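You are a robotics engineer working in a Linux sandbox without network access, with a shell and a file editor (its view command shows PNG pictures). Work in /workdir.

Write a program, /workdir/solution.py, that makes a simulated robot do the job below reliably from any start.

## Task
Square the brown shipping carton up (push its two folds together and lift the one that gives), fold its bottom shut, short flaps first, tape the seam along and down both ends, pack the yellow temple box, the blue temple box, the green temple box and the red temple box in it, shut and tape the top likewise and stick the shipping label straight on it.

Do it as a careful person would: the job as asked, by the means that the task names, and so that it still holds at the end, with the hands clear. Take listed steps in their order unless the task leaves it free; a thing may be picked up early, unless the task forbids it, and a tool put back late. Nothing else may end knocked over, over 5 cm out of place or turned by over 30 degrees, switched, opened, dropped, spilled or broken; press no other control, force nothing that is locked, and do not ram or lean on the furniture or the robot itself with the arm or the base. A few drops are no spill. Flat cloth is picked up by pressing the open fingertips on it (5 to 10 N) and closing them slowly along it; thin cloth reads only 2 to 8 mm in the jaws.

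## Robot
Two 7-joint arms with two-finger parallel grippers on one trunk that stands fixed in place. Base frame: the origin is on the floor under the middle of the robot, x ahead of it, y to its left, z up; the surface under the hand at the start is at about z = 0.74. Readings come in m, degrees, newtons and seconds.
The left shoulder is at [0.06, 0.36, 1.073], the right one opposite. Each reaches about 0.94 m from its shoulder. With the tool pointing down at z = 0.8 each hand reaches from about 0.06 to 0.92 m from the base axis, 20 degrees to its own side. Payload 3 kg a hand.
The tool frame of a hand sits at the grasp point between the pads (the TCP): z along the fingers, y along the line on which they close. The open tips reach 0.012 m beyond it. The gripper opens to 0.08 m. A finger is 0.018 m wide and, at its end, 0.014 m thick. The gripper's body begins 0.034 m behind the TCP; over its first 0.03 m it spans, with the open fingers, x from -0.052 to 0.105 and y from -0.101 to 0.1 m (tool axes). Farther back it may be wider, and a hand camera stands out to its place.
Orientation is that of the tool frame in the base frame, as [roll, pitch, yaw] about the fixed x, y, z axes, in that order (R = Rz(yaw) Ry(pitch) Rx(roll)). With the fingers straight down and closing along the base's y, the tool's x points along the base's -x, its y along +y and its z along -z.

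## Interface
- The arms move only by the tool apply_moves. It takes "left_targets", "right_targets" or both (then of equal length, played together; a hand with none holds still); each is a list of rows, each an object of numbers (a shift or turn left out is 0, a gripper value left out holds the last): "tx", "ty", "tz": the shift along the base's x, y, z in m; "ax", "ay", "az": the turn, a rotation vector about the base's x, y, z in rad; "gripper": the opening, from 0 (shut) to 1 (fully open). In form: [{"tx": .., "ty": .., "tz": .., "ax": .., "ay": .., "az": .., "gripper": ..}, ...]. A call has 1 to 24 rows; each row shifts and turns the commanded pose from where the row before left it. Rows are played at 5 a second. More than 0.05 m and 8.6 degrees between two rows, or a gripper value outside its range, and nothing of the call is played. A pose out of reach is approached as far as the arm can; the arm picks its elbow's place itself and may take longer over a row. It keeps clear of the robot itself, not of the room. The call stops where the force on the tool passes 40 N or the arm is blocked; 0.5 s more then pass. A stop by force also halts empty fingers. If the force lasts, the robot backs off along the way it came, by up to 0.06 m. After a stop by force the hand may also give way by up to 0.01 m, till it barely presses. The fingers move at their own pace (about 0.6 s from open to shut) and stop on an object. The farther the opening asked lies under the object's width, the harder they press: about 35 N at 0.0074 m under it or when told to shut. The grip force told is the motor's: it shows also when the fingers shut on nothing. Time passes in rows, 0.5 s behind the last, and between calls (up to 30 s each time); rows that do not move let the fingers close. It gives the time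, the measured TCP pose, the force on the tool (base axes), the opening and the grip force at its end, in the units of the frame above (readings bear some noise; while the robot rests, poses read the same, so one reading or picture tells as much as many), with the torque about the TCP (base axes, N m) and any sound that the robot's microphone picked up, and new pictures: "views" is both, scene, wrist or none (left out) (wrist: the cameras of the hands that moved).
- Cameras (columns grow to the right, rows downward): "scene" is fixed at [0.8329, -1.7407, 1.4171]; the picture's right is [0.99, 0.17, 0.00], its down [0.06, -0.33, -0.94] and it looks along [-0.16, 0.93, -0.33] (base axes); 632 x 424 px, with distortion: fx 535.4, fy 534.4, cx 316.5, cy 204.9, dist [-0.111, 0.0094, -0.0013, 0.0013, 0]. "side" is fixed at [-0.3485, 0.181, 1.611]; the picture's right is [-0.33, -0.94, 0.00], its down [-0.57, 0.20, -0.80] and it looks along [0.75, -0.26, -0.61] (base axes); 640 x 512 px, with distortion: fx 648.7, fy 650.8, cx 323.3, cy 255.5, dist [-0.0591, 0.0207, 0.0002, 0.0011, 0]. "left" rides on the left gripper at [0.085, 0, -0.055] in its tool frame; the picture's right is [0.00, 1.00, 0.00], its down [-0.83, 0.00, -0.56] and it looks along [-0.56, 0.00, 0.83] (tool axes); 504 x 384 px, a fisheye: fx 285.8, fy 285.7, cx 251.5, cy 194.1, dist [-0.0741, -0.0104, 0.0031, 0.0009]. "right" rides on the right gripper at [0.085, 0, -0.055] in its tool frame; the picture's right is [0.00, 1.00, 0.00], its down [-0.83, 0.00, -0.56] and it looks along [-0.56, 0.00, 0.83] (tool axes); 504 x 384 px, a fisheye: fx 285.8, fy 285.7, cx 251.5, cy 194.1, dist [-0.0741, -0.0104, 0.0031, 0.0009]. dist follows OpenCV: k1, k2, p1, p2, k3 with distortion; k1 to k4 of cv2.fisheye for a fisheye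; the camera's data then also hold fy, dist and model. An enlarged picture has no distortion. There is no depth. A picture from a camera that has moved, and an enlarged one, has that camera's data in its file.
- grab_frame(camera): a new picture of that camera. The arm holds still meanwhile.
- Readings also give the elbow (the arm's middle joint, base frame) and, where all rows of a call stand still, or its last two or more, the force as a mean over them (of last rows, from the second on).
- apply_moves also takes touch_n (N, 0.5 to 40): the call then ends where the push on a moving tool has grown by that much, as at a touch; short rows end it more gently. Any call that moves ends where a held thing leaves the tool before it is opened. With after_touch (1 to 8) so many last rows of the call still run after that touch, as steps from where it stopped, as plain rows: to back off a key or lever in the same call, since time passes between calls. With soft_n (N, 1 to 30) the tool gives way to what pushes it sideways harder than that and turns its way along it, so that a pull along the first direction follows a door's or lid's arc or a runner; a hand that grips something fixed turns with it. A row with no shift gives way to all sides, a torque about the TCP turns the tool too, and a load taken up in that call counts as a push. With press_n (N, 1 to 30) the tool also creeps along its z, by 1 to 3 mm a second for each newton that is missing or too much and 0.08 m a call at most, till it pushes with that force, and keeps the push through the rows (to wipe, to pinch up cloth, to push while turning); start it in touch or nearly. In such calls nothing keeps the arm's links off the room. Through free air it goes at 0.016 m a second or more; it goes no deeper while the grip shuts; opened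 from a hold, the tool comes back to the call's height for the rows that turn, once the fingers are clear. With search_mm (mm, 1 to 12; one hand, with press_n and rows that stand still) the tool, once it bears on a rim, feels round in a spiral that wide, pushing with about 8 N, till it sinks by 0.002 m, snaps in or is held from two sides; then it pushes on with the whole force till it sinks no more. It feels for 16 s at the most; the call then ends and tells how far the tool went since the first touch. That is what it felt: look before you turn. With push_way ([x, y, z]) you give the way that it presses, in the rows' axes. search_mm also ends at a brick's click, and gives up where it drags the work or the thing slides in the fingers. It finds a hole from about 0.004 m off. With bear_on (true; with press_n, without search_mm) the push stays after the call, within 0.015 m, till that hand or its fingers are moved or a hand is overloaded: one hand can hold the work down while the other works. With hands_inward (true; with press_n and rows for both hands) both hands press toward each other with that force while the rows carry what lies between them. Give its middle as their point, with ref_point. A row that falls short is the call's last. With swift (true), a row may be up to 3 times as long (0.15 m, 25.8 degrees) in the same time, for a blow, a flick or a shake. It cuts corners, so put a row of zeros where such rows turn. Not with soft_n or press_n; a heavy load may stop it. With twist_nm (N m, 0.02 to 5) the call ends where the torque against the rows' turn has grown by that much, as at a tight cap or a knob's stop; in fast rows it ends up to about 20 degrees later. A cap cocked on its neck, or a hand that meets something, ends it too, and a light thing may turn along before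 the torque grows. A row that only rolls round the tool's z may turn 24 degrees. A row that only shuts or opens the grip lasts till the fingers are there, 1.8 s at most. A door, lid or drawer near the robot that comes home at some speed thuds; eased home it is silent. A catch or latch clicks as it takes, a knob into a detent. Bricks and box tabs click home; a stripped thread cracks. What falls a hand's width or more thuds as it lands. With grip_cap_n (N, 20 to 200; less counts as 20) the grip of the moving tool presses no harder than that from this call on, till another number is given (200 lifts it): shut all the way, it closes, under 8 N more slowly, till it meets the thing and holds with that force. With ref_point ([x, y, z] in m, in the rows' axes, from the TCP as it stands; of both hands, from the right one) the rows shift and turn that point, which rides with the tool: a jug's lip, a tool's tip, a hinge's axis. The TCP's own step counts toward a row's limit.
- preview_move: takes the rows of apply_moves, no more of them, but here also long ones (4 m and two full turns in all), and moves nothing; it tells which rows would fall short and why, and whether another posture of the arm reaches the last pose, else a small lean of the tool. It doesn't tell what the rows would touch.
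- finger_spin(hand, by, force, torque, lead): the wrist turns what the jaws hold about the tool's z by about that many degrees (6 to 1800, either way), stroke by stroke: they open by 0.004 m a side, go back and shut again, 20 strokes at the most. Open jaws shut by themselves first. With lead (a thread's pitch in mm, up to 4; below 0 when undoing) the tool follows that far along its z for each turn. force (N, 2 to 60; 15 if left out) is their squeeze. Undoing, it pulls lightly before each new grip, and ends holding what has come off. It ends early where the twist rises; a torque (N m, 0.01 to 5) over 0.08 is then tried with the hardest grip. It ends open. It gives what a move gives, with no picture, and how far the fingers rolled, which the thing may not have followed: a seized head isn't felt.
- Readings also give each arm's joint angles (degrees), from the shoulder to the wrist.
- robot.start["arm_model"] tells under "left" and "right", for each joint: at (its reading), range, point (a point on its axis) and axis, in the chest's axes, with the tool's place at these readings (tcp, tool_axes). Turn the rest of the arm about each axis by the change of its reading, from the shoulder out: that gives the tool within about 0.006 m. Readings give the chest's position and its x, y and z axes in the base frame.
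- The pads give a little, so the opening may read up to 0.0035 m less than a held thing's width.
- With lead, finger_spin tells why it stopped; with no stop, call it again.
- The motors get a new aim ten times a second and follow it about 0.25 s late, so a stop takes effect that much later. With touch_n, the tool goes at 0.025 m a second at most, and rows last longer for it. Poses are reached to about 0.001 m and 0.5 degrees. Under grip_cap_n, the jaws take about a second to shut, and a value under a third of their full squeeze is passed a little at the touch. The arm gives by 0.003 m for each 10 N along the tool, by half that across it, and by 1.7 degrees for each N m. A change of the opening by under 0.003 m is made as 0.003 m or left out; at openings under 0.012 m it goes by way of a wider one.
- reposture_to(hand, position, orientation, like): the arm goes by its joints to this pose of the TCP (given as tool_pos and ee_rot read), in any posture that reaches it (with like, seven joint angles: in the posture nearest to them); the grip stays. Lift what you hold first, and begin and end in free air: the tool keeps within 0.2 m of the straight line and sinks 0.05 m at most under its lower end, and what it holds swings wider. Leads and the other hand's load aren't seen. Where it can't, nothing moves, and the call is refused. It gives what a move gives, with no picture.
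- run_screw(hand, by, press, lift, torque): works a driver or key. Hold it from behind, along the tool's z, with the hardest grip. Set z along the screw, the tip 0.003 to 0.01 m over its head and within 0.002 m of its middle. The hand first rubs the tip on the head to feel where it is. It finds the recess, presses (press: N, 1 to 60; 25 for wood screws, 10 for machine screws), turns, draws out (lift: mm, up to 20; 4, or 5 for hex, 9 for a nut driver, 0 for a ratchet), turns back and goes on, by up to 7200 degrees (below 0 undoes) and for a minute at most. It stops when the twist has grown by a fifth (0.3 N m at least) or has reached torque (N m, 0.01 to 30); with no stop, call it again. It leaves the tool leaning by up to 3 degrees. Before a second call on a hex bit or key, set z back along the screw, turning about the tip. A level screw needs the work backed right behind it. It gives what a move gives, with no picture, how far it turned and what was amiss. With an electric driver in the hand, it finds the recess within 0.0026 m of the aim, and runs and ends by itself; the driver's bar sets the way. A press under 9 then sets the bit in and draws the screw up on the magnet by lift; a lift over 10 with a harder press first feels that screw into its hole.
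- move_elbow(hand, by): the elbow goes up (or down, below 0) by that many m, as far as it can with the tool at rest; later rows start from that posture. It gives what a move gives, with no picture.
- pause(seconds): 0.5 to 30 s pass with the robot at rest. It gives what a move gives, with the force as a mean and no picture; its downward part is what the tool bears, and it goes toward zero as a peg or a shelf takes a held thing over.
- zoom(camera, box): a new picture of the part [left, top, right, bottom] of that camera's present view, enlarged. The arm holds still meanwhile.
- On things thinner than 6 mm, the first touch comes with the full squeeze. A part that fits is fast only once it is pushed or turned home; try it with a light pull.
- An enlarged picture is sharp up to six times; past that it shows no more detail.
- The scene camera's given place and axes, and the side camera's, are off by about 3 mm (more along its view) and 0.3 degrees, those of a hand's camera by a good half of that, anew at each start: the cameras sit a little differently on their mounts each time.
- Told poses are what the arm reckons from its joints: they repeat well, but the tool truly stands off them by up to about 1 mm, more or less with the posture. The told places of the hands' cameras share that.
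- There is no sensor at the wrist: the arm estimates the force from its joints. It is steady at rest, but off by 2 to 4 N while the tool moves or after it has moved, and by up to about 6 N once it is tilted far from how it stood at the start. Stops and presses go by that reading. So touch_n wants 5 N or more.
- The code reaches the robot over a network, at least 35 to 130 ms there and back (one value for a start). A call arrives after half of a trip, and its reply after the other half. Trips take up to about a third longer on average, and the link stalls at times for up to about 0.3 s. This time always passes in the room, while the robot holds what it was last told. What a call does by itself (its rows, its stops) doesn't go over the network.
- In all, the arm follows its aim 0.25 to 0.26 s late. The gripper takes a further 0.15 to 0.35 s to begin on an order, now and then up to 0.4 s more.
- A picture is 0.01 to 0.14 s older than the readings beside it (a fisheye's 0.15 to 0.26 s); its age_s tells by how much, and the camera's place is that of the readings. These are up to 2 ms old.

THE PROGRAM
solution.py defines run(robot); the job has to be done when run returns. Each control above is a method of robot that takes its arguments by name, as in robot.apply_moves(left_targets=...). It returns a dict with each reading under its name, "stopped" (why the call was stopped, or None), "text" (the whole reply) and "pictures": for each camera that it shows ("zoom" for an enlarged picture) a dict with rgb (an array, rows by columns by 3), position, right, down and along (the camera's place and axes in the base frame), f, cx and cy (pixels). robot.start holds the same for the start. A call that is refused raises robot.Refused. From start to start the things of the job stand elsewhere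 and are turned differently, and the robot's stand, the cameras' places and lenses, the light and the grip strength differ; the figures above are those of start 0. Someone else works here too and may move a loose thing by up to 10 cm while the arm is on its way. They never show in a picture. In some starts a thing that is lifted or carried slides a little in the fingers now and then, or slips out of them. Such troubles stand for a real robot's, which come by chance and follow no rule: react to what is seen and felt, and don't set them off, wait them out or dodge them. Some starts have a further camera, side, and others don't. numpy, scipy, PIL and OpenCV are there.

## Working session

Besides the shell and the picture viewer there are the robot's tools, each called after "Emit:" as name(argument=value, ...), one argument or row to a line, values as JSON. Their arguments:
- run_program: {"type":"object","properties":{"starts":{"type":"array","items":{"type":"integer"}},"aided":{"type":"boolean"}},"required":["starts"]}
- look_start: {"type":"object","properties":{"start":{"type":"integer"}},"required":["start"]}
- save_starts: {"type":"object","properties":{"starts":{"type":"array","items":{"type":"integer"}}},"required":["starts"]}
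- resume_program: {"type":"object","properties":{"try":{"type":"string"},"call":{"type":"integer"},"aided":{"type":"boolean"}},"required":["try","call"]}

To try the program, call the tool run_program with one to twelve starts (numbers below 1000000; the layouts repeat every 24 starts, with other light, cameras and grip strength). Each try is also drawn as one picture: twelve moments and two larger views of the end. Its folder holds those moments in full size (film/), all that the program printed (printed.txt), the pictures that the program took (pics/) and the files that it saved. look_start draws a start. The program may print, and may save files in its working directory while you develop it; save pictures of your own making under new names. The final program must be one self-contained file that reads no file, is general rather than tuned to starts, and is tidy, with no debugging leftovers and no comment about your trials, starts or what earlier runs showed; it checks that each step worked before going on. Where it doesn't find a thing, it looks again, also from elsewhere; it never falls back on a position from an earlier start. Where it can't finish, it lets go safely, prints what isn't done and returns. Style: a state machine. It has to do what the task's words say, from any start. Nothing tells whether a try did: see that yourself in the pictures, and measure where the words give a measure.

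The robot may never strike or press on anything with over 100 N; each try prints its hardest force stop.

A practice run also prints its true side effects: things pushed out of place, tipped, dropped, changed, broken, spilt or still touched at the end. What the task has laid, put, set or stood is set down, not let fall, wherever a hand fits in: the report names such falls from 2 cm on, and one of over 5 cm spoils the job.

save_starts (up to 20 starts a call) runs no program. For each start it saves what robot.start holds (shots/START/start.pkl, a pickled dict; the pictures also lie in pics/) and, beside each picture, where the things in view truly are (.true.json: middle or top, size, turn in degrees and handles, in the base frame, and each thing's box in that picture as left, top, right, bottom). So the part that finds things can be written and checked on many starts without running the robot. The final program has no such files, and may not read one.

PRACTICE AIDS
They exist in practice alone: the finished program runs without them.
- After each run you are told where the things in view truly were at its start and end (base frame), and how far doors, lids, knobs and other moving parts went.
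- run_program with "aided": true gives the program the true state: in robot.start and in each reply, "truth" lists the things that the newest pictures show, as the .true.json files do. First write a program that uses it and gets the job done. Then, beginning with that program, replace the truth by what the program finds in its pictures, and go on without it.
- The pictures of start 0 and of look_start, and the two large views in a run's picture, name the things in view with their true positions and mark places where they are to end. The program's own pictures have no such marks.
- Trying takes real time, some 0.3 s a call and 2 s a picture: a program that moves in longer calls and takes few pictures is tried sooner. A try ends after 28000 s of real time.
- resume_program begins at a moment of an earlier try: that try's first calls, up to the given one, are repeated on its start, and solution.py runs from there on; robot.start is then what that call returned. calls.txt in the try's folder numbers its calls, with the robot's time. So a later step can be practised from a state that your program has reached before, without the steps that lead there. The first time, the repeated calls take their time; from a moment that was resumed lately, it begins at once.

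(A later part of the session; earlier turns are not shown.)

```bash
cd /workdir && cat src/10_geometry.py src/20_models.py src/40_arms.py
```

```text
"""Erect, tape, pack, seal and label a shipping carton with two arms.

The job is a state machine (class Job). Everything is found with the hand cameras, by fitting
the outlines of simple solid models to the colours in the pictures. Units: m, degrees, N.
"""
import collections
import contextlib
import functools
import itertools
import re

import cv2
import numpy as np
from scipy.spatial.transform import Rotation

TABLE_Z = 0.74
SHOULDER = {"left": np.array([0.06, 0.36, 1.073]), "right": np.array([0.06, -0.36, 1.073])}
OTHER = {"left": "right", "right": "left"}


class Trouble(Exception):
    """A step did not go as it should."""


# ---------------------------------------------------------------- geometry

X, Y, Z = EYE = np.eye(3)


def vec(*values):
    return np.array(values, float)


def unit(v):
    return v / np.linalg.norm(v)


def sin(degrees):
    return np.sin(np.radians(degrees))


def cos(degrees):
    return np.cos(np.radians(degrees))


def bearing(v):
    return np.degrees(np.arctan2(v[1], v[0]))


def wrap(angle, period=360):
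    return (angle + period / 2) % period - period / 2


def rot(axis, degrees):
    k = np.array([[0, -axis[2], axis[1]], [axis[2], 0, -axis[0]], [-axis[1], axis[0], 0]])
    return EYE + sin(degrees) * k + (1 - cos(degrees)) * k @ k


def aim(yaw, pitch=0, roll=0):
    """Tool axes: fingers down, leaning by pitch toward yaw and by roll to the left of it.
    The hand camera is on the side away from yaw."""
    return rot(Z, yaw) @ rot(Y, -pitch) @ rot(X, roll) @ np.diag([-1.0, 1.0, -1.0])


class Pose:
    """A place and an orientation. Called with local coordinates, it gives the parent's."""

    def __init__(self, p=(0, 0, 0), R=EYE):
        self.p, self.R = np.array(p, float), R

    def __call__(self, *point):
        return np.asarray(point if len(point) == 3 else point[0], float) @ self.R.T + self.p

    def __matmul__(self, inner):
        return Pose(self(inner.p), self.R @ inner.R)

    def local(self, points):
        return (np.asarray(points) - self.p) @ self.R

    def inverse(self):
        return Pose(-self.p @ self.R, self.R.T)

    def at(self, x, y, z, R=EYE, point=(0, 0, 0)):
        """The pose with the local axes R whose own `point` lies at the local place x, y, z."""
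        return self @ Pose(vec(x, y, z) - R @ point, R)

    def moved(self, shift):
        return Pose(self.p + shift, self.R)

    @property
    def yaw(self):
        return bearing(self.R[:, 0])


def on_table(x, y, yaw, height=0.0):
    return Pose((x, y, TABLE_Z + height), rot(Z, yaw))


def turn_between(a, b):
    return Rotation.from_matrix(b.R @ a.R.T).as_rotvec()


def between(a, b, share):
    return Pose(a.p + share * (b.p - a.p), Rotation.from_rotvec(share * turn_between(a, b)).as_matrix() @ a.R)


CORNERS = np.array(list(itertools.product((0, 1), repeat=3)))


class Block:
    """A cuboid from low to high in the axes of a pose."""

    def __init__(self, pose, low, high):
        self.pose, self.low, self.high = pose, np.array(low, float), np.array(high, float)

    def corners(self):
        return self.pose(self.low + CORNERS * (self.high - self.low))

    def distance(self, points):
        """Signed distance of the nearest of the points; below 0 is inside."""
        p = self.pose.local(points)
        d = np.maximum(self.low - p, p - self.high)
        return (np.linalg.norm(np.maximum(d, 0), axis=1) + np.minimum(d.max(axis=1), 0)).min()

    def skin(self, spacing=0.012):
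        counts = np.ceil((self.high - self.low) / spacing).astype(int) + 1
        grid = np.array(list(itertools.product(*[np.linspace(0, 1, n) for n in counts])))
        return self.pose(self.low + grid[((grid == 0) | (grid == 1)).any(axis=1)] * (self.high - self.low))


def cylinder(pose, x, y, radius, half):
    return pose([(x + radius * cos(a), y + radius * sin(a), z) for a in range(0, 360, 15) for z in (-half, half)])


# ---------------------------------------------------------------- models

TIP = vec(0, 0, 0.012)             # the end of the fingers, in tool axes
HEEL = vec(0.009, 0, 0.012)        # its edge on the camera's side
TOE = vec(-0.009, 0, 0.012)        # its other edge
FINGER = 0.0135                    # a fingertip's thickness
CAMERA = vec(0.085, 0, -0.055)
STROKE = 0.08


def hand_blocks(pose, opening):
    blocks = [Block(pose, (-0.03, -0.101, -0.107), (0.03, 0.101, -0.035)),
              Block(pose, (-0.052, -0.03, -0.081), (-0.03, 0.03, -0.044)),
              Block(pose, (0.03, -0.015, -0.083), (0.112, 0.015, -0.048)),
              Block(pose, (-0.045, -0.045, -0.26), (0.045, 0.045, -0.107))]
    for side in (pose, pose.at(0, 0, 0, rot(Z, 180))):
        blocks += [Block(side, (-0.009, opening / 2, -0.012), (0.009, opening / 2 + FINGER, 0.012)),
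                   Block(side, (-0.009, opening / 2, -0.035), (0.009, opening / 2 + 0.026, -0.012))]
    return blocks


@functools.cache
def hand_skin(opening):
    return np.vstack([block.skin() for block in hand_blocks(Pose(), opening)])


def slack(hand, pose):
    """How much farther the arm could stretch toward this pose of its tool."""
    flange = pose(0, 0, -0.207) - SHOULDER[hand]
    along = flange @ pose.R[:, 2]
    return 0.70 - np.hypot(along, np.sqrt(max(flange @ flange - along ** 2, 0)) - 0.088)


def wrist_spin(pose):
    """How far the right hand, fingers down, is turned from the middle of its wrist's range."""
    return wrap(bearing(-pose.R[:, 0]) - bearing(pose.p - SHOULDER["right"]) - 45)


def within_reach(hand, pose, margin=0.015):
    """The pose, drawn toward the shoulder as far as the arm needs it."""
    return pose.moved(unit((SHOULDER[hand] - pose.p) * (1, 1, 0)) * max(margin - slack(hand, pose), 0))


def looking_at(target, distance, R):
    """The tool pose with the axes R whose camera has the target amid its free view."""
    return Pose(target - R @ (CAMERA + distance * vec(-sin(20), 0, cos(20))), R)


def clearance(points, obstacles):
    return min(block.distance(points) for block in obstacles)


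# The carton's axes: x along the seam to the right, y away from the robot, z up.
LONG, SHORT = 0.240, 0.170         # inside
WALL, FLAP, BOARD = 0.101, 0.086, 0.0035
INSET = 0.004                      # the short flaps' creases lie this far inside the long ones'
AXIS = 0.075                       # the carton is turned over about an axis this far from its bottom


def tube(pose, shear=90, upper=(0, 0, 0, 0), lower=(0, 0, 0, 0)):
    """The carton's boards around a pose in the middle of its walls. The flaps' angles count
    inward from straight and are listed for the near, right, far and left wall."""
    a, b = X * LONG / 2, vec(cos(shear), sin(shear), 0) * SHORT / 2
    ring = [-a - b, a - b, a + b, -a + b]
    boards = []
    for i in range(4):
        start, side = ring[i], ring[(i + 1) % 4] - ring[i]
        wall = pose.at(*start, rot(Z, bearing(side)))
        length, half = np.linalg.norm(side), WALL / 2 - INSET * (i % 2)
        boards.append(Block(wall, (0, -BOARD, -half), (length, 0, half)))
        for sign, fold in ((1, upper[i]), (-1, lower[i])):
            crease = wall.at(0, -BOARD / 2, sign * half, rot(X, 90 - sign * (90 + fold)))
            boards.append(Block(crease, (0.002, -BOARD / 2, 0), (length - 0.002, BOARD / 2, FLAP)))
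    return boards


def lying_carton(pose, shear):
    """The carton on its long wall, whose middle is the pose, with the bottom flaps to the robot."""
    return tube(pose.at(SHORT / 2 * cos(shear), 0, BOARD + SHORT / 2 * sin(shear), rot(X, 90)), shear)


class Carton:
    """The standing carton: on its top flaps with the bottom up, or upright on its shut bottom."""

    def __init__(self, pose, upright, shear=90, flaps=(0, 0, 0, 0)):
        self.pose, self.upright, self.shear, self.flaps = pose, upright, shear, np.array(flaps, float)
        self.waist = WALL / 2 + (BOARD / 2 if upright else FLAP)
        self.crease = self.waist + WALL / 2
        self.top = self.crease + BOARD / 2

    def folded(self, flap, angle):
        return Carton(self.pose, self.upright, self.shear, np.where(np.arange(4) == flap, angle, self.flaps))

    def boards(self):
        return tube(self.pose.at(0, 0, self.waist), self.shear, self.flaps, [90 * self.upright] * 4)


def flap_grips(pose, shear, lift=0.0, offset=0.0):
    """Both hands at the rims of the short flaps of a carton that stands bottom up."""
    across = vec(cos(shear), sin(shear), 0)
    half = vec(LONG / 2 + BOARD / 2 * sin(shear), -BOARD / 2 * cos(shear), 0) - 0.01 * across
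    middle = Z * (WALL + 2 * FLAP - INSET - 0.005 + lift) - offset * across
    return pose.at(*(middle - half), aim(shear - 180, -19)), pose.at(*(middle + half), aim(shear, 10))


BOX = vec(0.116, 0.042, 0.034)
BOX_POSTURES = (BOX, BOX[[0, 2, 1]])
PACKING_PITCH = -7                 # leaning so, the hand fits the carton and its wrist clears the flaps
PACKING_ORDER = ("yellow", "blue", "green", "red")


def box_block(pose, size=BOX):
    return Block(pose, size * (-0.5, -0.5, 0), size * (0.5, 0.5, 1))


def box_grip(block, end=0, offset=0.007, pitch=PACKING_PITCH):
    return block.pose.at(0, 0, 0, rot(Z, end)).at(offset, 0, block.high[2] - 0.006, aim(0, pitch))


# The tape gun's axes: x along the handle toward the head, z up as it lies; from the handle's middle.
GUN_HEIGHT = 0.029
ROLLER, ROLLER_RADIUS = vec(0.235, -0.0325, 0), 0.012
GUN_MIDDLE = vec(0.094, 0.018, 0)
GUN_HUB = vec(0.1315, 0.0268, 0.0229)     # the middle of the roll's face
GUN_PIVOT = vec(0.16, 0.03, 0)     # it turns about this point when its handle is pushed sideways
GUN_HEEL = vec(0.085, 0.027, 0)    # and about this one when its handle is pressed down, too
GUN_GRIP = Pose((0.045, 0, 0.004), aim(180, -29))    # here the handle's end bears on the hand's body
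ROLLER_BITE = 0.0033               # pressed this far, the arm's give bears on the roller with 6 N or more
END = LONG / 2 + BOARD             # the seam's ends


def gun_shapes(pose):
    return [Block(pose, (-0.06, -0.011, -0.016), (0.065, 0.011, 0.016)).corners(),
            cylinder(pose, 0.130, 0.027, 0.0535, 0.024)]


def gun_red_shapes(pose):
    """The rounded handle and the face of the roll's hub."""
    rounding = [(0.0619 + 0.0077 * cos(t), side * (0.0032 + 0.0077 * cos(t)), 0.0051 + 0.0077 * sin(t))
                for t in (0, 30, 60, 90) for side in (-1, 1)]
    return [pose(rounding + [(-0.06, y, z) for _, y, z in rounding]),
            cylinder(pose.at(*GUN_HUB), 0, 0, 0.0364, 0)]


def gun_blocks(pose):
    return [Block(pose, (-0.06, -0.011, -0.03), (0.08, 0.011, 0.016)),
            Block(pose, (0.075, -0.045, -0.03), (0.25, 0.081, 0.028))]


def swung(gun, angle, pivot=GUN_PIVOT):
    return gun.at(*pivot, rot(Z, angle), pivot)


def towing(point, pitch):
    """The open right hand with its far fingertip on a point. The flatter it leans, the farther it reaches."""
    R = aim(bearing(point - SHOULDER["right"]) + 215, -pitch) @ rot(Z, 5)
    return Pose().at(*point, R, TOE + Y * (STROKE + FINGER) / 2)


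def ease_of_taking(gun):
    """By how much the right arm's reach and its wrist's range allow the grip on the lying gun."""
    askew = abs(wrap(gun.yaw - bearing(gun.p - SHOULDER["right"]) - 37))
    return min(0.012, slack("right", gun @ GUN_GRIP), 0.0025 * (12 - askew))


LABEL = vec(0.114, 0.076, 0.0)
FEEDER_TOP = 0.075


def feeder_blocks(label):
    """The feeder and the label on it. The label's x runs along it, away from the free end."""
    return [Block(label, (-0.035, -0.06, -FEEDER_TOP), (0.085, 0.06, 0.002)),
            Block(label, -LABEL / 2 - Z * 0.004, LABEL / 2 + Z * 0.002)]


def out_from_under(label, block):
    """The level shift that takes a block out from under the label's free and sticky end."""
    x, y, _ = label.local(block.skin()).T
    depth = x[(x < 0) & (np.abs(y) < LABEL[1] / 2 + 0.008)] + LABEL[0] / 2 + 0.01
    return -label.R[:, 0] * depth.max(initial=0)


def pinching(label, x, z):
    """The right hand with one fingertip over the other, x from a label's free end and z above it."""
    return label.at(x - LABEL[0] / 2, 0, z, rot(Z, -90) @ aim(0, 0, 45) @ rot(Z, 180), TIP)


def corners_of(blocks):
    return [block.corners() for block in blocks]


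# ---------------------------------------------------------------- the arms

class Arms:
    """The robot's controls, by poses instead of rows."""

    def __init__(self, robot):
        self.robot, self.now, self.sounds = robot, dict(robot.start), ""
        self.target = {hand: self.pose(hand) for hand in SHOULDER}
        self.white = {hand: white_of(robot.start["pictures"][hand]) for hand in SHOULDER}

    def call(self, control, **arguments):
        try:
            reply = getattr(self.robot, control)(**arguments)
        except self.robot.Refused as refusal:
            raise Trouble(f"the robot refused {control}: {refusal}") from None
        self.now.update(reply)
        self.sounds += f" {reply.get('heard') or ''}"
        return reply

    def pose(self, hand):
        R = Rotation.from_euler("xyz", self.now[hand + "_ee_rot"], degrees=True).as_matrix()
        return Pose(self.now[hand + "_tool_pos"], R)

    def force(self, hand):
        return np.array(self.now[hand + "_ft_force"])

    def opening(self, hand):
        return self.now[hand + "_width"]

    def joints(self, hand):
        return self.now[hand + "_joint angles"]

    def holds_board(self, hand):
        return 0.0015 < self.opening(hand) < 0.009

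    def listen(self):
        """What the microphone picked up since it was last asked."""
        sounds, self.sounds = self.sounds, ""
        return sounds

    def move(self, step=0.04, turn=7.0, rest=0, jaws=None, left=None, right=None, leeway=0.003, **options):
        """Lead the hands through their poses, both in step, by at most `step` and `turn` a row.
        `jaws` gives openings to take on the way, `leeway` how far a row may be out of reach.
        True if a touch that was asked for ended it."""
        paths = {hand: path if isinstance(path, list) else [path]
                 for hand, path in (("left", left), ("right", right)) if path is not None}
        rows, at = {hand: [] for hand in paths}, dict(self.target)
        for i in range(max(map(len, paths.values()))):
            goals = {hand: path[min(i, len(path) - 1)] for hand, path in paths.items()}
            legs = {hand: np.r_[goal.p - at[hand].p, turn_between(at[hand], goal)] for hand, goal in goals.items()}
            count = int(max(max(np.linalg.norm(leg[:3]) / step, np.degrees(np.linalg.norm(leg[3:])) / turn)
                            for leg in legs.values()) * 0.9999) + 1
            for hand, leg in legs.items():
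                row = dict(zip(("tx", "ty", "tz", "ax", "ay", "az"), map(float, leg / count)))
                rows[hand] += [dict(row) for _ in range(count)]
            at.update(goals)
        for hand in paths:
            rows[hand] += [{"tx": 0.0} for _ in range(rest)]
            if jaws and hand in jaws:
                rows[hand][0]["gripper"] = float(np.clip(jaws[hand] / STROKE, 0, 1))
        total, misses = len(next(iter(rows.values()))), []
        for first in range(0, total, 24):
            reply = self.call("apply_moves", **{f"{h}_targets": rows[h][first:first + 24] for h in rows}, **options)
            misses += [max(float(metres), float(degrees) * 0.001) for metres, degrees in
                       re.findall(r"short by ([\d.]+) m and ([\d.]+) degrees", reply["text"])]
            if reply["stopped"] or max(misses, default=0) > leeway:
                self.settle(*paths)
                if "touch_n" in options and "changed" in (reply["stopped"] or ""):
                    return True
                raise Trouble(reply["stopped"] or "a pose is out of reach")
        self.target = at
        if misses:
            self.settle(*paths)
        return False

    def settle(self, *hands):
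        """Go on from where the hands truly are."""
        self.target.update({hand: self.pose(hand) for hand in hands})

    def fly(self, **arguments):
        """A move that ends in free air."""
        self.move(leeway=0.03, **arguments)
        self.settle(*[hand for hand in SHOULDER if arguments.get(hand) is not None
                      and np.linalg.norm(self.pose(hand).p - self.target[hand].p) > 0.003])

    def grip(self, **openings):
        """Set the jaws, and wait till they are there."""
        self.call("apply_moves", **{f"{hand}_targets": [{"gripper": float(np.clip(opening / STROKE, 0, 1))}]
                                    for hand, opening in openings.items()})

    def reposture(self, hand, pose, like, halvings=2):
        """Go by the joints to a pose; where the robot finds no way, by way of a pose halfway."""
        angles = Rotation.from_matrix(pose.R).as_euler("xyz", degrees=True)
        try:
            reply = self.call("reposture_to", hand=hand, position=pose.p.tolist(), orientation=angles.tolist(),
                              like=[float(angle) for angle in like])
        except Trouble:
            if not halvings:
                raise
            halfway = between(self.pose(hand), pose, 0.5).moved(Z * 0.03)
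            self.reposture(hand, halfway, np.add(self.joints(hand), like) / 2, halvings - 1)
            return self.reposture(hand, pose, like, halvings - 1)
        self.settle(hand)
        if reply["stopped"]:
            raise Trouble(reply["stopped"])
        self.target[hand] = pose

    def shot(self, hand, last_row=FINGER_ROW):
        picture = self.call("grab_frame", camera=hand)["pictures"][hand]
        other = self.pose(OTHER[hand])
        hiding = [Block(b.pose, b.low - 0.008, b.high + 0.008).corners()
                  for b in hand_blocks(other, self.opening(OTHER[hand]))]
        joints = (other(0, 0, -0.2), np.array(self.now[OTHER[hand] + "_elbow"]))
        hiding.append(np.vstack([joint + (CORNERS - 0.5) * 0.17 for joint in joints]))
        return Shot(picture, self.white[hand], hiding, last_row)
```

```bash
cd /workdir && cat src/90_run.py src/80_label.py; cat dev/gt.py; cat /tmp/c3.py
```

```text
    # ---- mishaps

    def withdraw(self):
        """Set down the carton if it hangs by a flap, let go of it and bring both hands to rest."""
        arms = self.arms
        arms.settle(*SHOULDER)
        holding = [hand for hand in SHOULDER if arms.holds_board(hand)]
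        if holding:
            arms.move(**{hand: arms.target[hand].moved(-Z * 0.05) for hand in holding}, step=0.005, touch_n=6)
            arms.grip(**dict.fromkeys(holding, 0.034))
        arms.fly(**{hand: [within_reach(hand, pose.moved(Z * 0.01 - pose.R[:, 2] * 0.015), 0),
                           within_reach(hand, pose.moved(Z * max(TABLE_Z + 0.34 - pose.p[2], 0.01) - pose.R[:, 2] * 0.03))]
                    for hand, pose in arms.target.items()}, step=0.02)
        self.park("left", "right")

    def recover_erecting(self):
        """See whether the carton lies flat, lies open or stands, and go on from there."""
        self.withdraw()
        last = self.carton or Carton(self.flat.at(SHORT / 2 * cos(self.shear), 0, 0), False, max(self.shear, 30))
        shots = self.take_viewpoints(last.pose(0, 0, 0.08))
        sights = carton_sights(shots, last.pose(0, 0, 0.08), 0.34)
        lying, lying_score = fit(sights, lambda q: corners_of(lying_carton(on_table(*q[:3]), abs(q[3]))),
                                 (*last.pose(-0.07, 0, 0)[:2], last.pose.yaw, min(self.shear, 30)), (0.05, 0.05, 12, 15), rounds=34)
        standing, score = fit(sights, lambda q: corners_of(Carton(on_table(*q[:3]), False, q[3]).boards()),
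                              (*last.pose.p[:2], last.pose.yaw, last.shear), (0.05, 0.05, 12, 20), rounds=34)
        require(max(lying_score, score) > 0.3, "the carton can't be made out")
        if score > lying_score:
            self.carton = Carton(on_table(*standing[:3]), False, standing[3])
            self.see_carton(shear=4, flaps=(8, 8, 8, 8))
            return "square"
        self.carton, self.flat, self.shear = None, on_table(*lying[:3]), abs(lying[3])
        self.see_lying(shots)
        return "stand_up" if self.shear > 17 else "open_tube"

    def recover_folding(self):
        """Measure the carton and its flaps anew."""
        self.withdraw()
        shots = self.take_viewpoints(self.carton.pose(0, 0, self.carton.crease))
        for spread in (0.03, 0.012):
            self.see_carton(shots, spread, flaps=(10, 15, 10, 15), doubt=True)
        return "fold_short_flaps"

    def recover_carrying(self):
        """Set the carton down if it is still between the hands, and see which way up it stands."""
        arms = self.arms
        arms.settle(*SHOULDER)
        left, right = arms.target["left"], arms.target["right"]
        if self.clamped:
            self.unclamp(max(min(left.p[2], right.p[2]) - TABLE_Z - AXIS, 0))
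        self.withdraw()
        middle, packed = on_table(*(left.p + right.p)[:2] / 2, bearing(right.p - left.p)), not self.boxes
        for upright, state in ((True, "bring_back" if packed else "check_packing"), (False, "turn_over")):
            for pose in (self.carton.pose, middle):
                self.carton = Carton(pose, upright, 90, [0 if upright else 90] * 4)
                with contextlib.suppress(Trouble):
                    self.see_carton(spread=0.03, flaps=UNBENT)
                    self.park("left", "right")
                    return state
        raise Trouble("the carton has fallen over")

    def recover_labelling(self):
        """Go on from where the label is: on its feeder, in the jaws or on the carton."""
        self.withdraw()
        if self.label_on_feeder():
            return "take_label"
        self.label_held = not self.label_held      # it is not where it was thought to be
        return "lay_label" if self.label_held else "press_label"

    def give_up(self):
        """Set down what the right hand holds and bring both hands clear."""
        with contextlib.suppress(Trouble):
            state = "recover_taping" if self.holds_gun() else "recover_packing"
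            while self.holds_gun() or self.held:
                state = getattr(self, state)()
        with contextlib.suppress(Trouble):
            self.withdraw()


# ---------------------------------------------------------------- the state machine

RECOVERY = {state: recovery for recovery, states in {
    "recover_erecting": ("open_tube", "stand_up", "square"),
    "recover_folding": ("fold_short_flaps", "fold_long_flaps"),
    "recover_taping": ("find_gun_home", "shift_gun", "take_gun", "bring_gun", "tape_right_end", "tape_seam",
                       "tape_left_end", "return_gun", "lay_gun_down", "check_tape", "look_again_for_gun"),
    "recover_carrying": ("turn_over", "bring_back"),
    "recover_packing": ("check_packing", "pick_box", "shift_box", "place_box"),
    "recover_labelling": ("tidy_gun", "take_label", "lay_label", "press_label"),
}.items() for state in (recovery, *states)}
MOST_MISHAPS, MOST_VISITS = 8, 24      # for each kind of recovery, and for each state


def run(robot):
    job, state, visits = Job(robot), "survey", collections.Counter()
    while state:
        visits[state] += 1
        if visits[state] > (MOST_MISHAPS if RECOVERY.get(state) == state else MOST_VISITS):
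            state = "give_up"
        try:
            state = getattr(job, state)()
        except Trouble as trouble:
            print(f"{state}: {trouble}")
            state = RECOVERY.get(state, "give_up")
    print("Not done: " + "; ".join(job.to_do) if job.to_do else "The carton is packed, taped and labelled.")

    # ---- labelling

    def see_label(self):
        """Find the label on its feeder, from further places if need be."""
        for yaw, distance in ((45, 0.26), (20, 0.33), (70, 0.38)):
            self.swing_to(within_reach("right", looking_at(self.label.p, distance, aim(yaw))), jaws={"right": 0.052})
            found = find_label(self.arms.shot("right"), self.label.p, 0.2, FEEDER_TOP, self.label.yaw)
            if found:
                self.label = found
                return found
        raise Trouble("the label is not on its feeder")

    def label_on_feeder(self):
        """The left hand looks whether the label is still there."""
        self.arms.fly(left=looking_at(self.label.p, 0.33, aim(-45)), rest=1)
        found = find_label(self.arms.shot("left"), self.label.p, 0.2, FEEDER_TOP, self.label.yaw)
        self.arms.fly(left=PARKED["left"])
        return found is not None

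    def take_label(self):
        """Pinch the label's free end and peel it off the feeder."""
        arms = self.arms
        self.park("right")
        self.see_carton(flaps=SHUT)
        self.park("left")
        label = self.see_label()
        arms.fly(right=Pose(label(-0.16, 0, 0.19), aim(label.yaw + 45)))
        arms.reposture("right", pinching(label, -0.09, 0.15), (-25, 50, 55, 120, -110, 20, -25))
        arms.fly(right=pinching(label, -0.025, 0.04), step=0.025)
        arms.move(right=pinching(label, 0.005, 0.006), step=0.012)
        require(not arms.move(right=pinching(label, 0.03, 0.006), step=0.005, touch_n=10), "a finger meets the feeder")
        arms.move(right=pinching(label, 0.033, 0.021), step=0.004)
        arms.grip(right=0.03)
        arms.move(right=pinching(label, 0.0235, 0.017), step=0.004)
        arms.grip(right=0)
        self.label_held = True
        arms.move(right=[pinching(label, x, z) for x, z in ((0.024, 0.03), (0.034, 0.06), (0.034, 0.115))], step=0.008)
        arms.fly(right=pinching(label, -0.07, 0.18), step=0.025)
        return "lay_label"

    def label_place(self, y=SHORT / 4):
        """A pose on the carton's top for the label, with its free end to the right."""
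        return self.carton.pose.at(0.016, y, self.carton.top, rot(Z, 180))

    def lay_label(self):
        """Look how the label hangs, let its far end touch the far flap and roll the rest down.
        The left hand holds it there while the right one's finger comes off the glue."""
        arms, middle, goal = self.arms, self.label_place(0), self.label_place()
        hover = pinching(middle, 0.055, 0.095)
        arms.reposture("right", hover.moved(Z * 0.07), (-58, 70, 75, 95, -30, 70, -186))
        arms.fly(right=hover, left=looking_at(middle(0.03, 0, 0.03), 0.33, aim(self.carton.pose.yaw, 15)),
                 jaws={"right": 0}, rest=1)

        def hanging(q):
            return middle.at(q[0], q[1], 0.095, rot(Z, q[2]) @ rot(Y, q[3]), (0.016 - LABEL[0] / 2, 0, 0))

        found, score = fit(label_sights(arms.shot("left"), self.carton), lambda q: [hanging(q)((CORNERS - 0.5) * LABEL)],
                           (-0.002, 0, 0, 55), (0.004, 0.005, 4, 2), pull=vec(30, 0, 0, 30))
        require(score > 0.5, "the label is not in the jaws")
        aimed = goal @ middle.at(found[0], found[1], 0, rot(Z, found[2])).inverse() @ middle
        way = ((0.055, 0.095), (0.055, 0.079), (0.037, 0.06), (0.025, 0.04), (0.021, 0.026), (0.021, 0.018))
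        arms.move(right=[pinching(aimed, x, z) for x, z in way], step=0.005, rest=1)
        holding = [goal.at(x, 0, z, aim(180, 34), HEEL) for x, z in ((0.075, 0.06), (0.046, 0.008), (0.046, -0.008))]
        arms.move(left=holding[:2], jaws={"left": 0}, step=0.02, rest=1)
        require(arms.move(left=holding[2], step=0.002, touch_n=8), "the carton's top is not felt")
        arms.move(right=pinching(aimed, 0.023, 0.022), jaws={"right": 0.012}, rest=3)
        self.label_held = False
        arms.move(right=pinching(aimed, -0.02, 0.022), step=0.005)
        arms.fly(right=pinching(aimed, -0.05, 0.16), left=holding[0].moved(Z * 0.06))
        arms.fly(left=PARKED["left"])
        return "press_label"

    def see_stuck_label(self):
        """Measure the label that lies on the carton's top."""
        goal = self.label_place()
        self.swing_to(looking_at(goal.p, 0.3, aim(goal.yaw, -15)), jaws={"right": 0})
        shot = self.arms.shot("right")
        self.see_carton([shot], flaps=SHUT)
        found, score = fit(label_sights(shot, self.carton), lambda q: [goal.at(*q[:2], 0, rot(Z, q[2]))((CORNERS - 0.5) * LABEL)],
                           np.zeros(3), (0.02, 0.015, 8))
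        require(score > 0.5, "the label does not lie on the carton")
        return goal.at(*found[:2], 0, rot(Z, found[2]))

    def press_label(self):
        """Dab the label down all over, and see that it is straight."""
        arms = self.arms
        self.park("right")
        label, places = self.see_stuck_label(), np.linspace(0.048, -0.048, 6)

        def dabbing(x, z):
            return label.at(x, 0, z, aim(0), TIP)

        arms.fly(right=dabbing(places[0], 0.012))
        require(arms.move(right=dabbing(places[0], -0.008), step=0.002, touch_n=7), "the carton's top is not felt")
        depth = label.local(arms.pose("right")(TIP))[2] - 0.0025
        for opening in (0, 0.026, 0.048):
            arms.move(right=dabbing(places[0], 0.007), jaws={"right": opening}, step=0.005, rest=3)
            arms.move(right=[dabbing(x, z) for x in places for z in (0.007, depth, depth, 0.007)], step=0.007)
            places = places[::-1]
        arms.fly(right=dabbing(places[0], 0.1))
        skew = wrap(self.see_stuck_label().yaw - self.carton.pose.yaw, 180)
        self.park("right")
        if abs(skew) < 5:
            self.done("stick the label on straight")
from ins import *
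import copy,time
T=Pose((0,0,.74),rot(Z,-45))
def sim(j,gun):
    j=copy.copy(j); j.gun=gun; out=[]; memo={}
    def swing(angle): j.gun=swung(j.gun,angle); out.append(f'swing{angle}')
    def wot(spot,guns):
        w=Job.way_of_towing(j,spot,guns)
        if w: memo[id(w)]=(w,spot,guns)
        return w
    def tow(way):
        _,spot,guns=memo[id(way)]; j.gun=guns[-1]
        out.append(('roll' if spot[2]>0.02 else f'handle{spot[0]*1000:.0f}')+f'({wrap(guns[-1].yaw-guns[0].yaw):.0f},{np.round(1000*T.R.T@(guns[-1](GUN_HEEL)-guns[0](GUN_HEEL)))[:2]})')
    j.swing_gun=swing; j.tow_gun=tow; j.way_of_towing=wot; j.see_gun=lambda: j.gun; j.done=lambda s:None
    sim.j=j
    for _ in range(6):
        if ease_of_taking(j.gun)>=0.003: return True,out
        try: j.shift_gun()
        except Trouble: return False,out
    return False,out
if __name__=='__main__':
    seen={}
    for f in sorted(glob.glob('runs/0[7-9]*/st_*_find_gun_home.pkl')):
        s=int(f.split('start')[1].split('/')[0])%24; j=loadjob(f)
        if j.gun_place is None and not j.carton.upright and s not in seen: seen[s]=j
    seen[6]=loadjob('runs/094_start30/st_086_shift_gun.pkl')
    for s,j in sorted(seen.items()):
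        t=time.time(); ok,o=sim(j,j.gun); n=len(o); k=sim.j
        try: k.tidy_gun(); r='back'
        except Trouble: r='NOT back'
        print(s,ok,o[:n],'|',o[n:],r,np.round(np.linalg.norm(k.gun(GUN_MIDDLE)-k.gun_home(GUN_MIDDLE)),3),f'{time.time()-t:.1f}s')
    print('180',sim(seen[12],on_table(1.04,-0.517,114.5,GUN_HEIGHT)))
    for s in (12,)*(len(sys.argv)>1):
      j=seen[s]
      for x in (0.22,0.3,0.38,0.46):
        for y in (-0.02,0.05,0.13,0.2):
            row=''
            hub=j.carton.pose(x,y,0)
            for yaw in range(-150,181,30):
                g=on_table(*hub[:2],yaw,GUN_HEIGHT).at(-0.1315,-0.0268,0)
                if clearance(np.vstack(gun_shapes(g)+[g(ROLLER)]),j.carton.boards()+[j.leaflet()])<0 or j.table.local(hub)[1]<0.03: row+=' .'; continue
                ok,o=sim(j,g); row+=f' {len(o)}' if ok else ' X'
            print(s,x,y,f"r{np.linalg.norm((hub-SHOULDER['right'])[:2]):.2f} v{j.table.local(hub)[1]:.2f}",row,flush=True)
import sys; sys.path.insert(0,'/workdir/dev')
from ins import *
run='runs/092_start175'; j=loadjob(sorted(glob.glob('runs/096_start175/st_*_pick_box.pkl'))[0])
def tool(s):
    R=s.pose.R@np.array([[0,1,0],[-.83,0,-.56],[-.56,0,.83]]); U,_,V=np.linalg.svd(R); R=U@V; return Pose(s.pose.p-R@CAMERA,R)
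for a,b in ((253,255),(259,261),(266,268)):
    s=getshot(run,a); j.see_carton([s],spread=0.02,flaps=UNBENT); s=getshot(run,b,BODY_ROW)
    for c in j.boxes: j.boxes[c]=find_box(s,c,j.boxes[c].pose,0.2) or j.boxes[c]
    g,final=j.best_grip('yellow'); A,B=tool(s),g.moved(Z*0.1)
    print(j.carton.pose.p,round(j.carton.pose.yaw),final,'room',round(j.room_for('yellow',g),3),'z',A.p[2]-TABLE_Z,'turn',np.degrees(np.linalg.norm(turn_between(A,B))).round(),[round(1000*clearance(between(A,B,t)(hand_skin(STROKE)),j.carton.boards())) for t in np.linspace(0,1,9)])
```

```bash
cd /workdir && cat src/50_job.py
```

```text
# ---------------------------------------------------------------- the job

STEPS = ("square the carton", "fold its bottom", "tape its bottom", "pack the boxes", "fold its top", "tape its top",
         "put the tape gun back", "stick the label on straight")
PARKED = {"left": Pose((0.30, 0.26, 1.14), aim(-45)), "right": Pose((0.50, -0.50, 1.12), aim(20))}
PARKED_POSTURE = {"left": (23, -57, 0, 155, 0, 82, -22), "right": (-17, -17, 0, 130, 0, 67, -38)}
OVERVIEW = {"left": Pose((0.39, 0.03, 1.10), aim(-45)), "right": Pose((0.62, -0.36, 1.19), aim(45, -5))}
NEAR, RIGHT, FAR, LEFT = range(4)
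UNBENT = (0.3, 0.3, 0.3, 0.3)                   # how far flaps that were never folded may lean
SHUT = (1, 0, 1, 0)                             # and how far those that are held or taped shut
TAKING_GUN = (10, 66, -35, 65, 75, 48, 95)      # a posture of the right arm


def ramp(x, start, end):
    return float(np.clip((x - start) / (end - start), 0, 1))


def require(condition, complaint):
    if not condition:
        raise Trouble(complaint)


class Job:
    """Each state is a method that does one step, checks it and names the next state."""

    def __init__(self, robot):
        self.arms, self.to_do = Arms(robot), list(STEPS)
        self.table = self.flat = self.carton = self.label = self.gun = None
        self.gun_home = self.gun_place = None
        self.shear, self.boxes, self.held, self.slot, self.roomy = 2, {}, None, 0.0, True
        self.grip, self.since_rip, self.taped, self.strips, self.searches = None, [], False, 0, 0
        self.bite = self.idle = self.depth = 0.0
        self.rim_press, self.gap, self.skew = 0.0025, 0.0, 0.0
        self.clamped = self.label_held = False

    def done(self, step):
        self.to_do = [other for other in self.to_do if other != step]

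    def park(self, *hands):
        """Bring hands that are in free air to rest beside the work, with the elbows up."""
        for hand in hands:
            self.arms.reposture(hand, PARKED[hand], PARKED_POSTURE[hand])

    # ---- looking

    def leaflet(self):
        """The stand of the packing leaflet at the back of the table."""
        foot = self.table.at(self.table.local(SHOULDER["left"])[0] + 0.66, 0.338, 0, rot(X, -16))
        return Block(foot, (0, 0, 0), (0.55, 0.1, 0.37))

    def obstacles(self, but=None):
        """The loose things on the table, the feeder and the leaflet."""
        return ([block for colour, block in self.boxes.items() if colour != but]
                + feeder_blocks(self.label) + gun_blocks(self.gun) + [self.leaflet()])

    def survey(self):
        """Find the flat carton, the table's edge, the tape gun, the label and the boxes."""
        arms, boxes = self.arms, {}
        flat = table = gun = label = None
        for dx, dy in ((0, 0), (0.06, -0.06), (-0.06, -0.04), (0.0, 0.08)):
            arms.fly(right=OVERVIEW["right"].moved((dx, dy, 0)), left=OVERVIEW["left"].moved((dx, dy / 2, 0)), rest=1)
            right, left = arms.shot("right"), arms.shot("left")
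            flat = flat or find_flat_carton(right, right.pose.p)
            if flat is None:
                continue
            table = table or find_table(right, flat)
            gun = gun or find_gun(right, flat(0.42, 0, 0), 0.35)
            for shot in (left, right):
                label = label or find_label(shot, flat(-0.25, 0.2, 0), 0.3, FEEDER_TOP, flat.yaw + 90)
                for colour in PACKING_ORDER:
                    boxes[colour] = boxes.get(colour) or find_box(shot, colour, flat.at(-0.2, 0, 0), 0.38, postures=[BOX])
            if table and gun and label and all(boxes.values()):
                self.flat, self.table, self.label, self.boxes = flat, table, label, boxes
                self.gun = self.gun_home = gun
                return "open_tube"
        raise Trouble("not all the things of the job can be seen")

    def review_boxes(self):
        """Someone may have moved a box meanwhile; the left hand looks at them again."""
        self.arms.fly(left=OVERVIEW["left"], rest=1)
        shot = self.arms.shot("left")
        self.boxes = {colour: find_box(shot, colour, block.pose, 0.18, postures=[BOX]) or block
                      for colour, block in self.boxes.items()}

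    def take_viewpoints(self, middle):
        """Both hands look at a point: the right one from the front, the left one from the left."""
        yaw = self.table.yaw
        self.arms.fly(right=looking_at(middle, 0.42, aim(yaw + 80, 5)),
                      left=looking_at(middle, 0.46, aim(yaw, 25)), rest=1)
        return [self.arms.shot(hand) for hand in SHOULDER]

    def see_lying(self, shots, spread=0.012):
        sights = carton_sights(shots, self.flat(0.08, 0, 0.03), 0.29)
        found, score = fit(sights, lambda q: corners_of(lying_carton(on_table(*q[:3]), abs(q[3]))),
                           (*self.flat.p[:2], self.flat.yaw, self.shear), (spread, spread, 3, 2 + self.shear / 3))
        require(score > 0.5, "the lying carton is not where it was")
        self.flat, self.shear = on_table(*found[:3]), abs(found[3]) if abs(found[3]) > 4.5 else 2

    def see_carton(self, shots=None, spread=0.012, shear=1.0, flaps=(3, 3, 3, 3), doubt=False):
        """Measure the standing carton, starting from what is expected of it. In doubt, its long
        flaps may stand quite otherwise."""
        old = self.carton
        shots = shots or self.take_viewpoints(old.pose(0, 0, old.crease - 0.02))

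        def carton(q):
            return Carton(on_table(*q[:3]), old.upright, q[3], q[4:])

        sights = carton_sights(shots, old.pose(0, 0, old.waist + 0.02), 0.25 + spread)
        for flap in (NEAR, FAR) * doubt:
            old.flaps[flap] = max((0, 10, 20, 30, 40, 50, 90), key=lambda angle: cover(
                sights, corners_of(old.folded(flap, angle).boards())) - 4 * abs(angle - old.flaps[flap]))
        for widen in (1, 3):
            found, score = fit(sights, lambda q: corners_of(carton(q).boards()),
                               (*old.pose.p[:2], old.pose.yaw, old.shear, *old.flaps),
                               (spread * widen, spread * widen, 3 * widen, shear, *flaps),
                               pull=vec(0, 0, 0, 40, 40, 40, 40, 40))
            if score > 0.5:
                self.carton = carton(found)
                return self.carton
        raise Trouble("the standing carton is not where it was")

    # ---- erecting the carton

    def squeeze_poses(self, y, shear, give=0.0):
        """Both hands at the folds of the lying carton while it is opened to a shear. Late in the
        stroke the left fold is lifted too, so that the rising wall clears the left hand."""
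        late = ramp(shear, 35, 70)
        tilt = 9.5 * late
        left = self.flat.at(LONG * (0.5 - cos(tilt)) - 0.001, y, LONG * sin(tilt) + 0.005,
                            aim(0, 28 * late), TOE - Z * 0.004)
        right = self.flat.at(LONG / 2 + SHORT * cos(shear - tilt) + BOARD * sin(shear) + give, y,
                             BOARD + SHORT * sin(shear - tilt),
                             aim(0, 16 - 14 * late, 6 - 6 * late), HEEL - Z * 0.0055)
        return left, right

    def open_tube(self):
        """Push the two folds together and lift the one that gives."""
        arms, skin, others = self.arms, hand_skin(0), self.obstacles()

        def room(y):
            poses = [pose.moved(self.flat.R[:, 0] * shift) for shear in (2, 50, 84)
                     for pose, shift in zip(self.squeeze_poses(y, shear), (-0.005, 0.008))]
            return min(min(clearance(pose(skin), others) for pose in poses), 0.012) - 0.05 * abs(y + 0.01)

        for _ in range(3):
            planned, y = self.flat, max(np.arange(-0.035, 0.036, 0.005), key=room)
            left, right = self.squeeze_poses(y, self.shear)
            along = self.flat.R[:, 0]
            arms.fly(left=left.moved(Z * 0.13), right=right.moved(Z * 0.13), jaws={"left": 0, "right": 0}, rest=1)
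            self.see_lying([arms.shot(hand) for hand in SHOULDER])
            if np.linalg.norm(self.flat.p - planned.p) < 0.01:
                break
        left, right = self.squeeze_poses(y, self.shear)
        low = 0.012 + 0.03 * sin(self.shear)      # coming from over the carton, the left fingers clear their place
        arms.move(left=[left.moved(Z * z + along * x) for x, z in ((0.023, 0.05), (0.023, low), (-0.007, low))],
                  right=[right.moved(Z * z + along * 0.007) for z in (0.05, 0.012)], step=0.015)
        arms.move(left=[left.moved(-along * 0.005), left], right=right.moved(along * 0.007), step=0.002)
        free = arms.force("right") - arms.force("left")
        for give in np.arange(-0.003, -0.02, -0.002):
            arms.move(right=right.moved(along * give), step=0.002)
            if (arms.force("right") - arms.force("left") - free) @ along > 18:
                break
        stroke = [self.squeeze_poses(y, s, give + 0.005 * ramp(s, 20, 50))
                  for s in (5, 10, 20, 35, 45, 55, 65, 75, 84, 70, 55, 45)]
        left, right = map(list, zip(*stroke))
        left.append(left[-1].moved(Z * 0.01 - along * 0.008))
        right += [self.squeeze_poses(y, s, give + more)[1] for s, more in ((35, 0.016), (28, 0.032))]
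        arms.move(left=left[:9], right=right[:9], step=0.009, turn=3)
        arms.move(left=left[9:], right=right[9:], step=0.012, turn=4)
        arms.fly(left=left[-1].moved(Z * 0.16 - along * 0.01), right=right[-1].moved(Z * 0.14 + along * 0.02))
        self.shear = 32
        self.see_lying(self.take_viewpoints(self.flat(0.075, 0, 0.04)))
        require(self.shear > 17, "the carton did not stay open")
        return "stand_up"

    def stand_up(self):
        """Pinch the upper bottom flap and swing the carton onto its top flaps."""
        arms, flat = self.arms, self.flat
        x, height = SHORT / 2 * cos(self.shear) + 0.015, 1.5 * BOARD + SHORT * sin(self.shear)
        half = WALL / 2 + FLAP
        length = 2 * half - 0.011
        middle_y = np.clip(flat.local(self.table(self.table.local(flat(x, 0, 0))[0], 0.15, 0))[1], -0.09, 0.06)

        def holding(y, z, pitch):
            return flat.at(x, y, z, aim(0, 0, 90 - pitch))

        pitch = next(p for p in range(28, 50, 2) if height + 0.035 * sin(p) - 0.101 * cos(p) > 0.008 or p == 48)
        pinch = holding(half - length, height, pitch)
        back = -flat.R[:, 1]
        arms.fly(right=flat.at(x, -0.2, 0.26, aim(0, 0, 20)), jaws={"right": 0.036})
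        arms.reposture("right", pinch.moved(back * 0.06 + Z * 0.07), (-50, 25, 35, 134, 95, 36, -60))
        arms.move(right=[pinch.moved(back * 0.045 + Z * 0.012), pinch], step=0.015)
        shear = self.shear + 9      # lifted, the tube opens further
        foot, height = middle_y - SHORT / 2 * sin(shear), 1.5 * BOARD + SHORT * sin(shear)
        places = [Carton(flat.at(x - 0.015 - shift, middle_y, 0), False, shear + 8) for shift in np.arange(0, 0.1, 0.02)]
        places[1:] = [place for place in places[1:]
                      if min(clearance(board.skin(), self.obstacles()) for board in place.boards()) > 0.025]
        carton = next((place for place in places if slack("left", flap_grips(place.pose, place.shear)[0]) > 0.015), places[-1])
        swing = [holding(half + (foot - half) * ramp(t, pitch, 90) - length * cos(t) + height * sin(t),
                         length * sin(t) + height * cos(t) + 0.028 * ramp(t, pitch, 70), max(pitch, t))
                 .moved((carton.pose.p - places[0].pose.p) * ramp(t, 55, 90))
                 for t in (4, 14, 24, pitch - 4, 52, 62, 75, 90)]
        arms.grip(right=0.015)      # shut at once, the slanting jaws would crease the flap
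        for pose in swing[:4]:
            with contextlib.suppress(Trouble):      # the robot halts where the flap comes loose between the jaws
                arms.move(right=pose, step=0.012)
        arms.grip(right=0)
        require(arms.holds_board("right"), "the flap is not in the jaws")
        arms.move(right=swing[4:], step=0.025, turn=5)
        arms.move(right=swing[-1].moved(-Z * 0.032), step=0.002, touch_n=6)
        arms.grip(right=0.036)
        arms.fly(right=swing[-1].moved(Z * 0.05))
        self.carton = carton
        self.see_carton(shear=6)
        return "square"

    def work_poses(self):
        """Places for folding and taping, the best for both hands' reach first."""
        start = self.table.local(SHOULDER["left"])[0] + 0.81
        return [self.table.at(start + shift, 0.133, 0, rot(Z, -15)) for shift in np.arange(0, 0.12, 0.01)]

    def work_pose(self):
        outline = Block(Pose(), (-LONG / 2, -SHORT / 2, 0), (LONG / 2, SHORT / 2, 0.03)).skin()
        poses = self.work_poses()
        return next((pose for pose in poses if clearance(pose(outline), self.obstacles()) > 0.018), poses[-1])

    def misplaced(self):
        off = self.work_pose().inverse() @ self.carton.pose
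        return np.linalg.norm(off.p) > 0.02 or abs(off.yaw) > 7

    def square(self):
        """Take both short flaps and bend the carton past square, so that it springs back to it."""
        self.review_boxes()
        arms, carton, goal = self.arms, self.carton, self.work_pose()
        offset = next(e for e in np.arange(0, 0.06, 0.01)
                      if slack("left", flap_grips(carton.pose, carton.shear, 0.045, e)[0]) > 0.012 or e > 0.045)
        aloft = self.work_poses()[0].at(-offset, 0.01, 0)

        def holding_between(a, b, share, shear):
            pose = on_table(*(a.p + share * (b.p - a.p))[:2], a.yaw + share * wrap(b.yaw - a.yaw))
            return flap_grips(pose, shear, 0.045, offset)

        left, right = flap_grips(carton.pose, carton.shear, 0, offset)
        over, high = left.moved(Z * 0.05 - left.R[:, 2] * 0.03), right.moved(Z * 0.12 + self.table.R[:, 0] * 0.03)
        arms.reposture("right", high, (-60, 45, 77, 98, -49, 66, 15))      # the elbow makes way for the left wrist
        arms.fly(left=[Pose(over.p + Z * 0.05 - self.table.R[:, 0] * 0.15, aim(self.table.yaw - 80)), over],
                 right=[high, right.moved(Z * 0.06)], jaws={"left": 0.034, "right": 0.034})
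        arms.move(left=[left.moved(Z * 0.03), left], right=[right.moved(Z * 0.03), right], step=0.015)
        arms.grip(left=0, right=0)
        require(all(map(arms.holds_board, SHOULDER)), "a short flap is not in the jaws")
        path = [holding_between(carton.pose, aloft, ramp(s, carton.shear, 90), s)
                for s in np.linspace(carton.shear, 137, 12)]
        path += [holding_between(aloft, goal, ramp(s, 115, 88), s) for s in (125, 110, 98, 88)]
        path += [flap_grips(goal, 88, z, offset) for z in (0.008, 0)]
        left, right = map(list, zip(*path))
        arms.move(left=left, right=right, step=0.015, turn=5)
        arms.grip(left=0.034, right=0.034)
        arms.fly(left=left[-1].moved(Z * 0.06), right=right[-1].moved(Z * 0.06))
        arms.fly(left=Pose(left[-1].p + Z * 0.12 - self.table.R[:, 0] * 0.12, aim(self.table.yaw - 60)),
                 right=right[-1].moved(Z * 0.18))
        self.carton = Carton(goal, False, 88)
        require(self.see_carton(shear=4).shear > 80, "the carton is not square")
        self.done("square the carton")
        return "fold_short_flaps"

    # ---- folding

    def fold_short_flaps(self):
        """Lead each short flap in by its rim, so far that it stays nearly shut."""
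        arms = self.arms
        self.park("left", "right")
        if self.misplaced():
            return "bring_back"
        for side, flap in ((1, RIGHT), (-1, LEFT)):
            carton = self.carton
            if carton.flaps[flap] > 62:
                continue

            def pressing(angle):
                reach, out = (FLAP - 0.002, 0.008) if angle <= 90 else (0.059, -FINGER)
                return carton.pose.at(side * (LONG / 2 + 0.0015 - reach * sin(angle) + out), y,
                                      carton.crease - INSET + reach * cos(angle) + 0.002 * sin(angle), aim(90, -12), TIP)

            first = carton.flaps[flap]
            y = 0.017 + FLAP / 2 * (sin(carton.flaps[NEAR]) - sin(carton.flaps[FAR]))      # between the long flaps
            arms.fly(left=PARKED["left"], right=pressing(first).moved(Z * (0.12 - FLAP * cos(first))),
                     jaws={"right": 0}, rest=1)
            arms.move(right=[pressing(first).moved(Z * 0.008), pressing(first)], step=0.006)
            arms.move(right=[pressing(a) for a in (8, 16, 24, 35, 45) if a > first] or pressing(first), step=0.009)
            require(not arms.move(right=[pressing(a) for a in (55, 65, 78, 90) if a > first], step=0.005, touch_n=13),
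                    "the hand does not pass between the long flaps")
            arms.move(right=[pressing(a) for a in (100, 110, 120, 130, 134 if carton.upright else 138)], step=0.005, touch_n=12)
            arms.move(right=arms.target["right"].moved(Z * 0.07), step=0.015)
            arms.fly(right=pressing(90).moved(Z * 0.14))
            carton.flaps[flap] = 72
            self.see_carton(flaps=[10 if i == flap else 3 for i in range(4)])
            require(self.carton.flaps[flap] > 62, "a short flap did not stay down")
        return "fold_long_flaps"

    def fold_long_flaps(self):
        """Hold the short flaps down, fold the long ones over them and keep the seam shut."""
        arms, carton = self.arms, self.carton
        at, crease, hinge = carton.pose.at, carton.crease, SHORT / 2 + BOARD / 2

        def pushing_far(angle):
            return at(-0.102, hinge - 0.058 * sin(angle) + 0.002 * cos(angle) + FINGER,
                      crease + 0.058 * cos(angle) + 0.002 * sin(angle), aim(0, 55), HEEL)

        def pressing_near(angle):
            reach = FLAP - self.rim_press
            return at(0.04, reach * sin(angle) - hinge - 0.004, crease + reach * cos(angle) + 0.002 * sin(angle), aim(90), TIP)

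        lean, hold = min(carton.flaps[FAR], 0) - 12, at(0, -0.04, crease - 0.005, aim(90, 8), TIP)
        arms.fly(right=hold.moved(Z * 0.125), left=at(-0.26, 0.06, crease + 0.15, aim(0, 45)),
                 jaws={"right": STROKE, "left": 0}, rest=1)
        arms.move(right=hold.moved(Z * 0.04), step=0.02)
        arms.move(right=hold, step=0.008)
        arms.move(left=[pushing_far(lean).moved(carton.pose.R @ vec(-0.068, 0, 0.022)), pushing_far(lean)], step=0.025)
        arms.move(left=[pushing_far(a) for a in (0, 10, 20, 30, 45, 60, 75, 90)]
                  + [at(-0.102, 0.0425, crease - 0.0025, aim(0, 55), HEEL)], step=0.008)
        require(arms.force("left")[2] < 20, "the far flap does not go down")
        arms.fly(right=hold.moved(Z * 0.125), step=0.03)
        arms.move(right=[pressing_near(0).moved(Z * 0.035), pressing_near(0).moved(Z * 0.008)],
                  jaws={"right": 0}, step=0.015, rest=2)
        arms.move(right=[pressing_near(a) for a in (0, 8, 16, 24, 35, 45, 55, 65, 78, 90)]
                  + [at(0.04, 0, crease - 0.001, aim(90), TIP)], step=0.007)
        arms.move(left=[at(-0.102, 0.04, crease + 0.028, aim(0, 55), HEEL), self.holding_seam(0.03)],
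                  jaws={"left": 0.048}, step=0.015, rest=2)
        arms.move(left=self.holding_seam(-0.008), step=0.007)
        arms.move(right=at(0.04, 0, crease + 0.06, aim(90)))
        carton.flaps[:], self.taped, self.strips = 90, False, 0
        if not self.looks_shut():
            self.rim_press = min(self.rim_press + 0.001, 0.005)
            raise Trouble("a long flap is not down")
        self.done("fold its top" if carton.upright else "fold its bottom")
        return "find_gun_home"

    def looks_shut(self):
        """Measure the carton with the right hand alone, while the left one holds its seam."""
        pose = self.carton.pose
        self.arms.fly(right=looking_at(pose(0.04, 0, self.carton.crease), 0.3, aim(pose.yaw + 90, 20)), rest=1)
        with contextlib.suppress(Trouble):
            return min(self.see_carton([self.arms.shot("right")], spread=0.006, flaps=SHUT, doubt=True).flaps) > 78
        return False

    def holding_seam(self, height):
        """The left hand's open fingers on both long flaps, at their left end."""
        return self.carton.pose.at(-0.1, 0, self.carton.crease + height, aim(0, 50), HEEL)

    def press_seam(self):
        """Bear on the seam anew, from above it: a stop of either hand relaxes the left one."""
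        self.arms.move(left=self.holding_seam(0.025), step=0.025)
        self.arms.settle("left")
        self.arms.move(left=self.holding_seam(-0.008), step=0.007)

    def holds_seam(self):
        return np.linalg.norm(self.arms.pose("left").p - self.holding_seam(0).p) < 0.02
```

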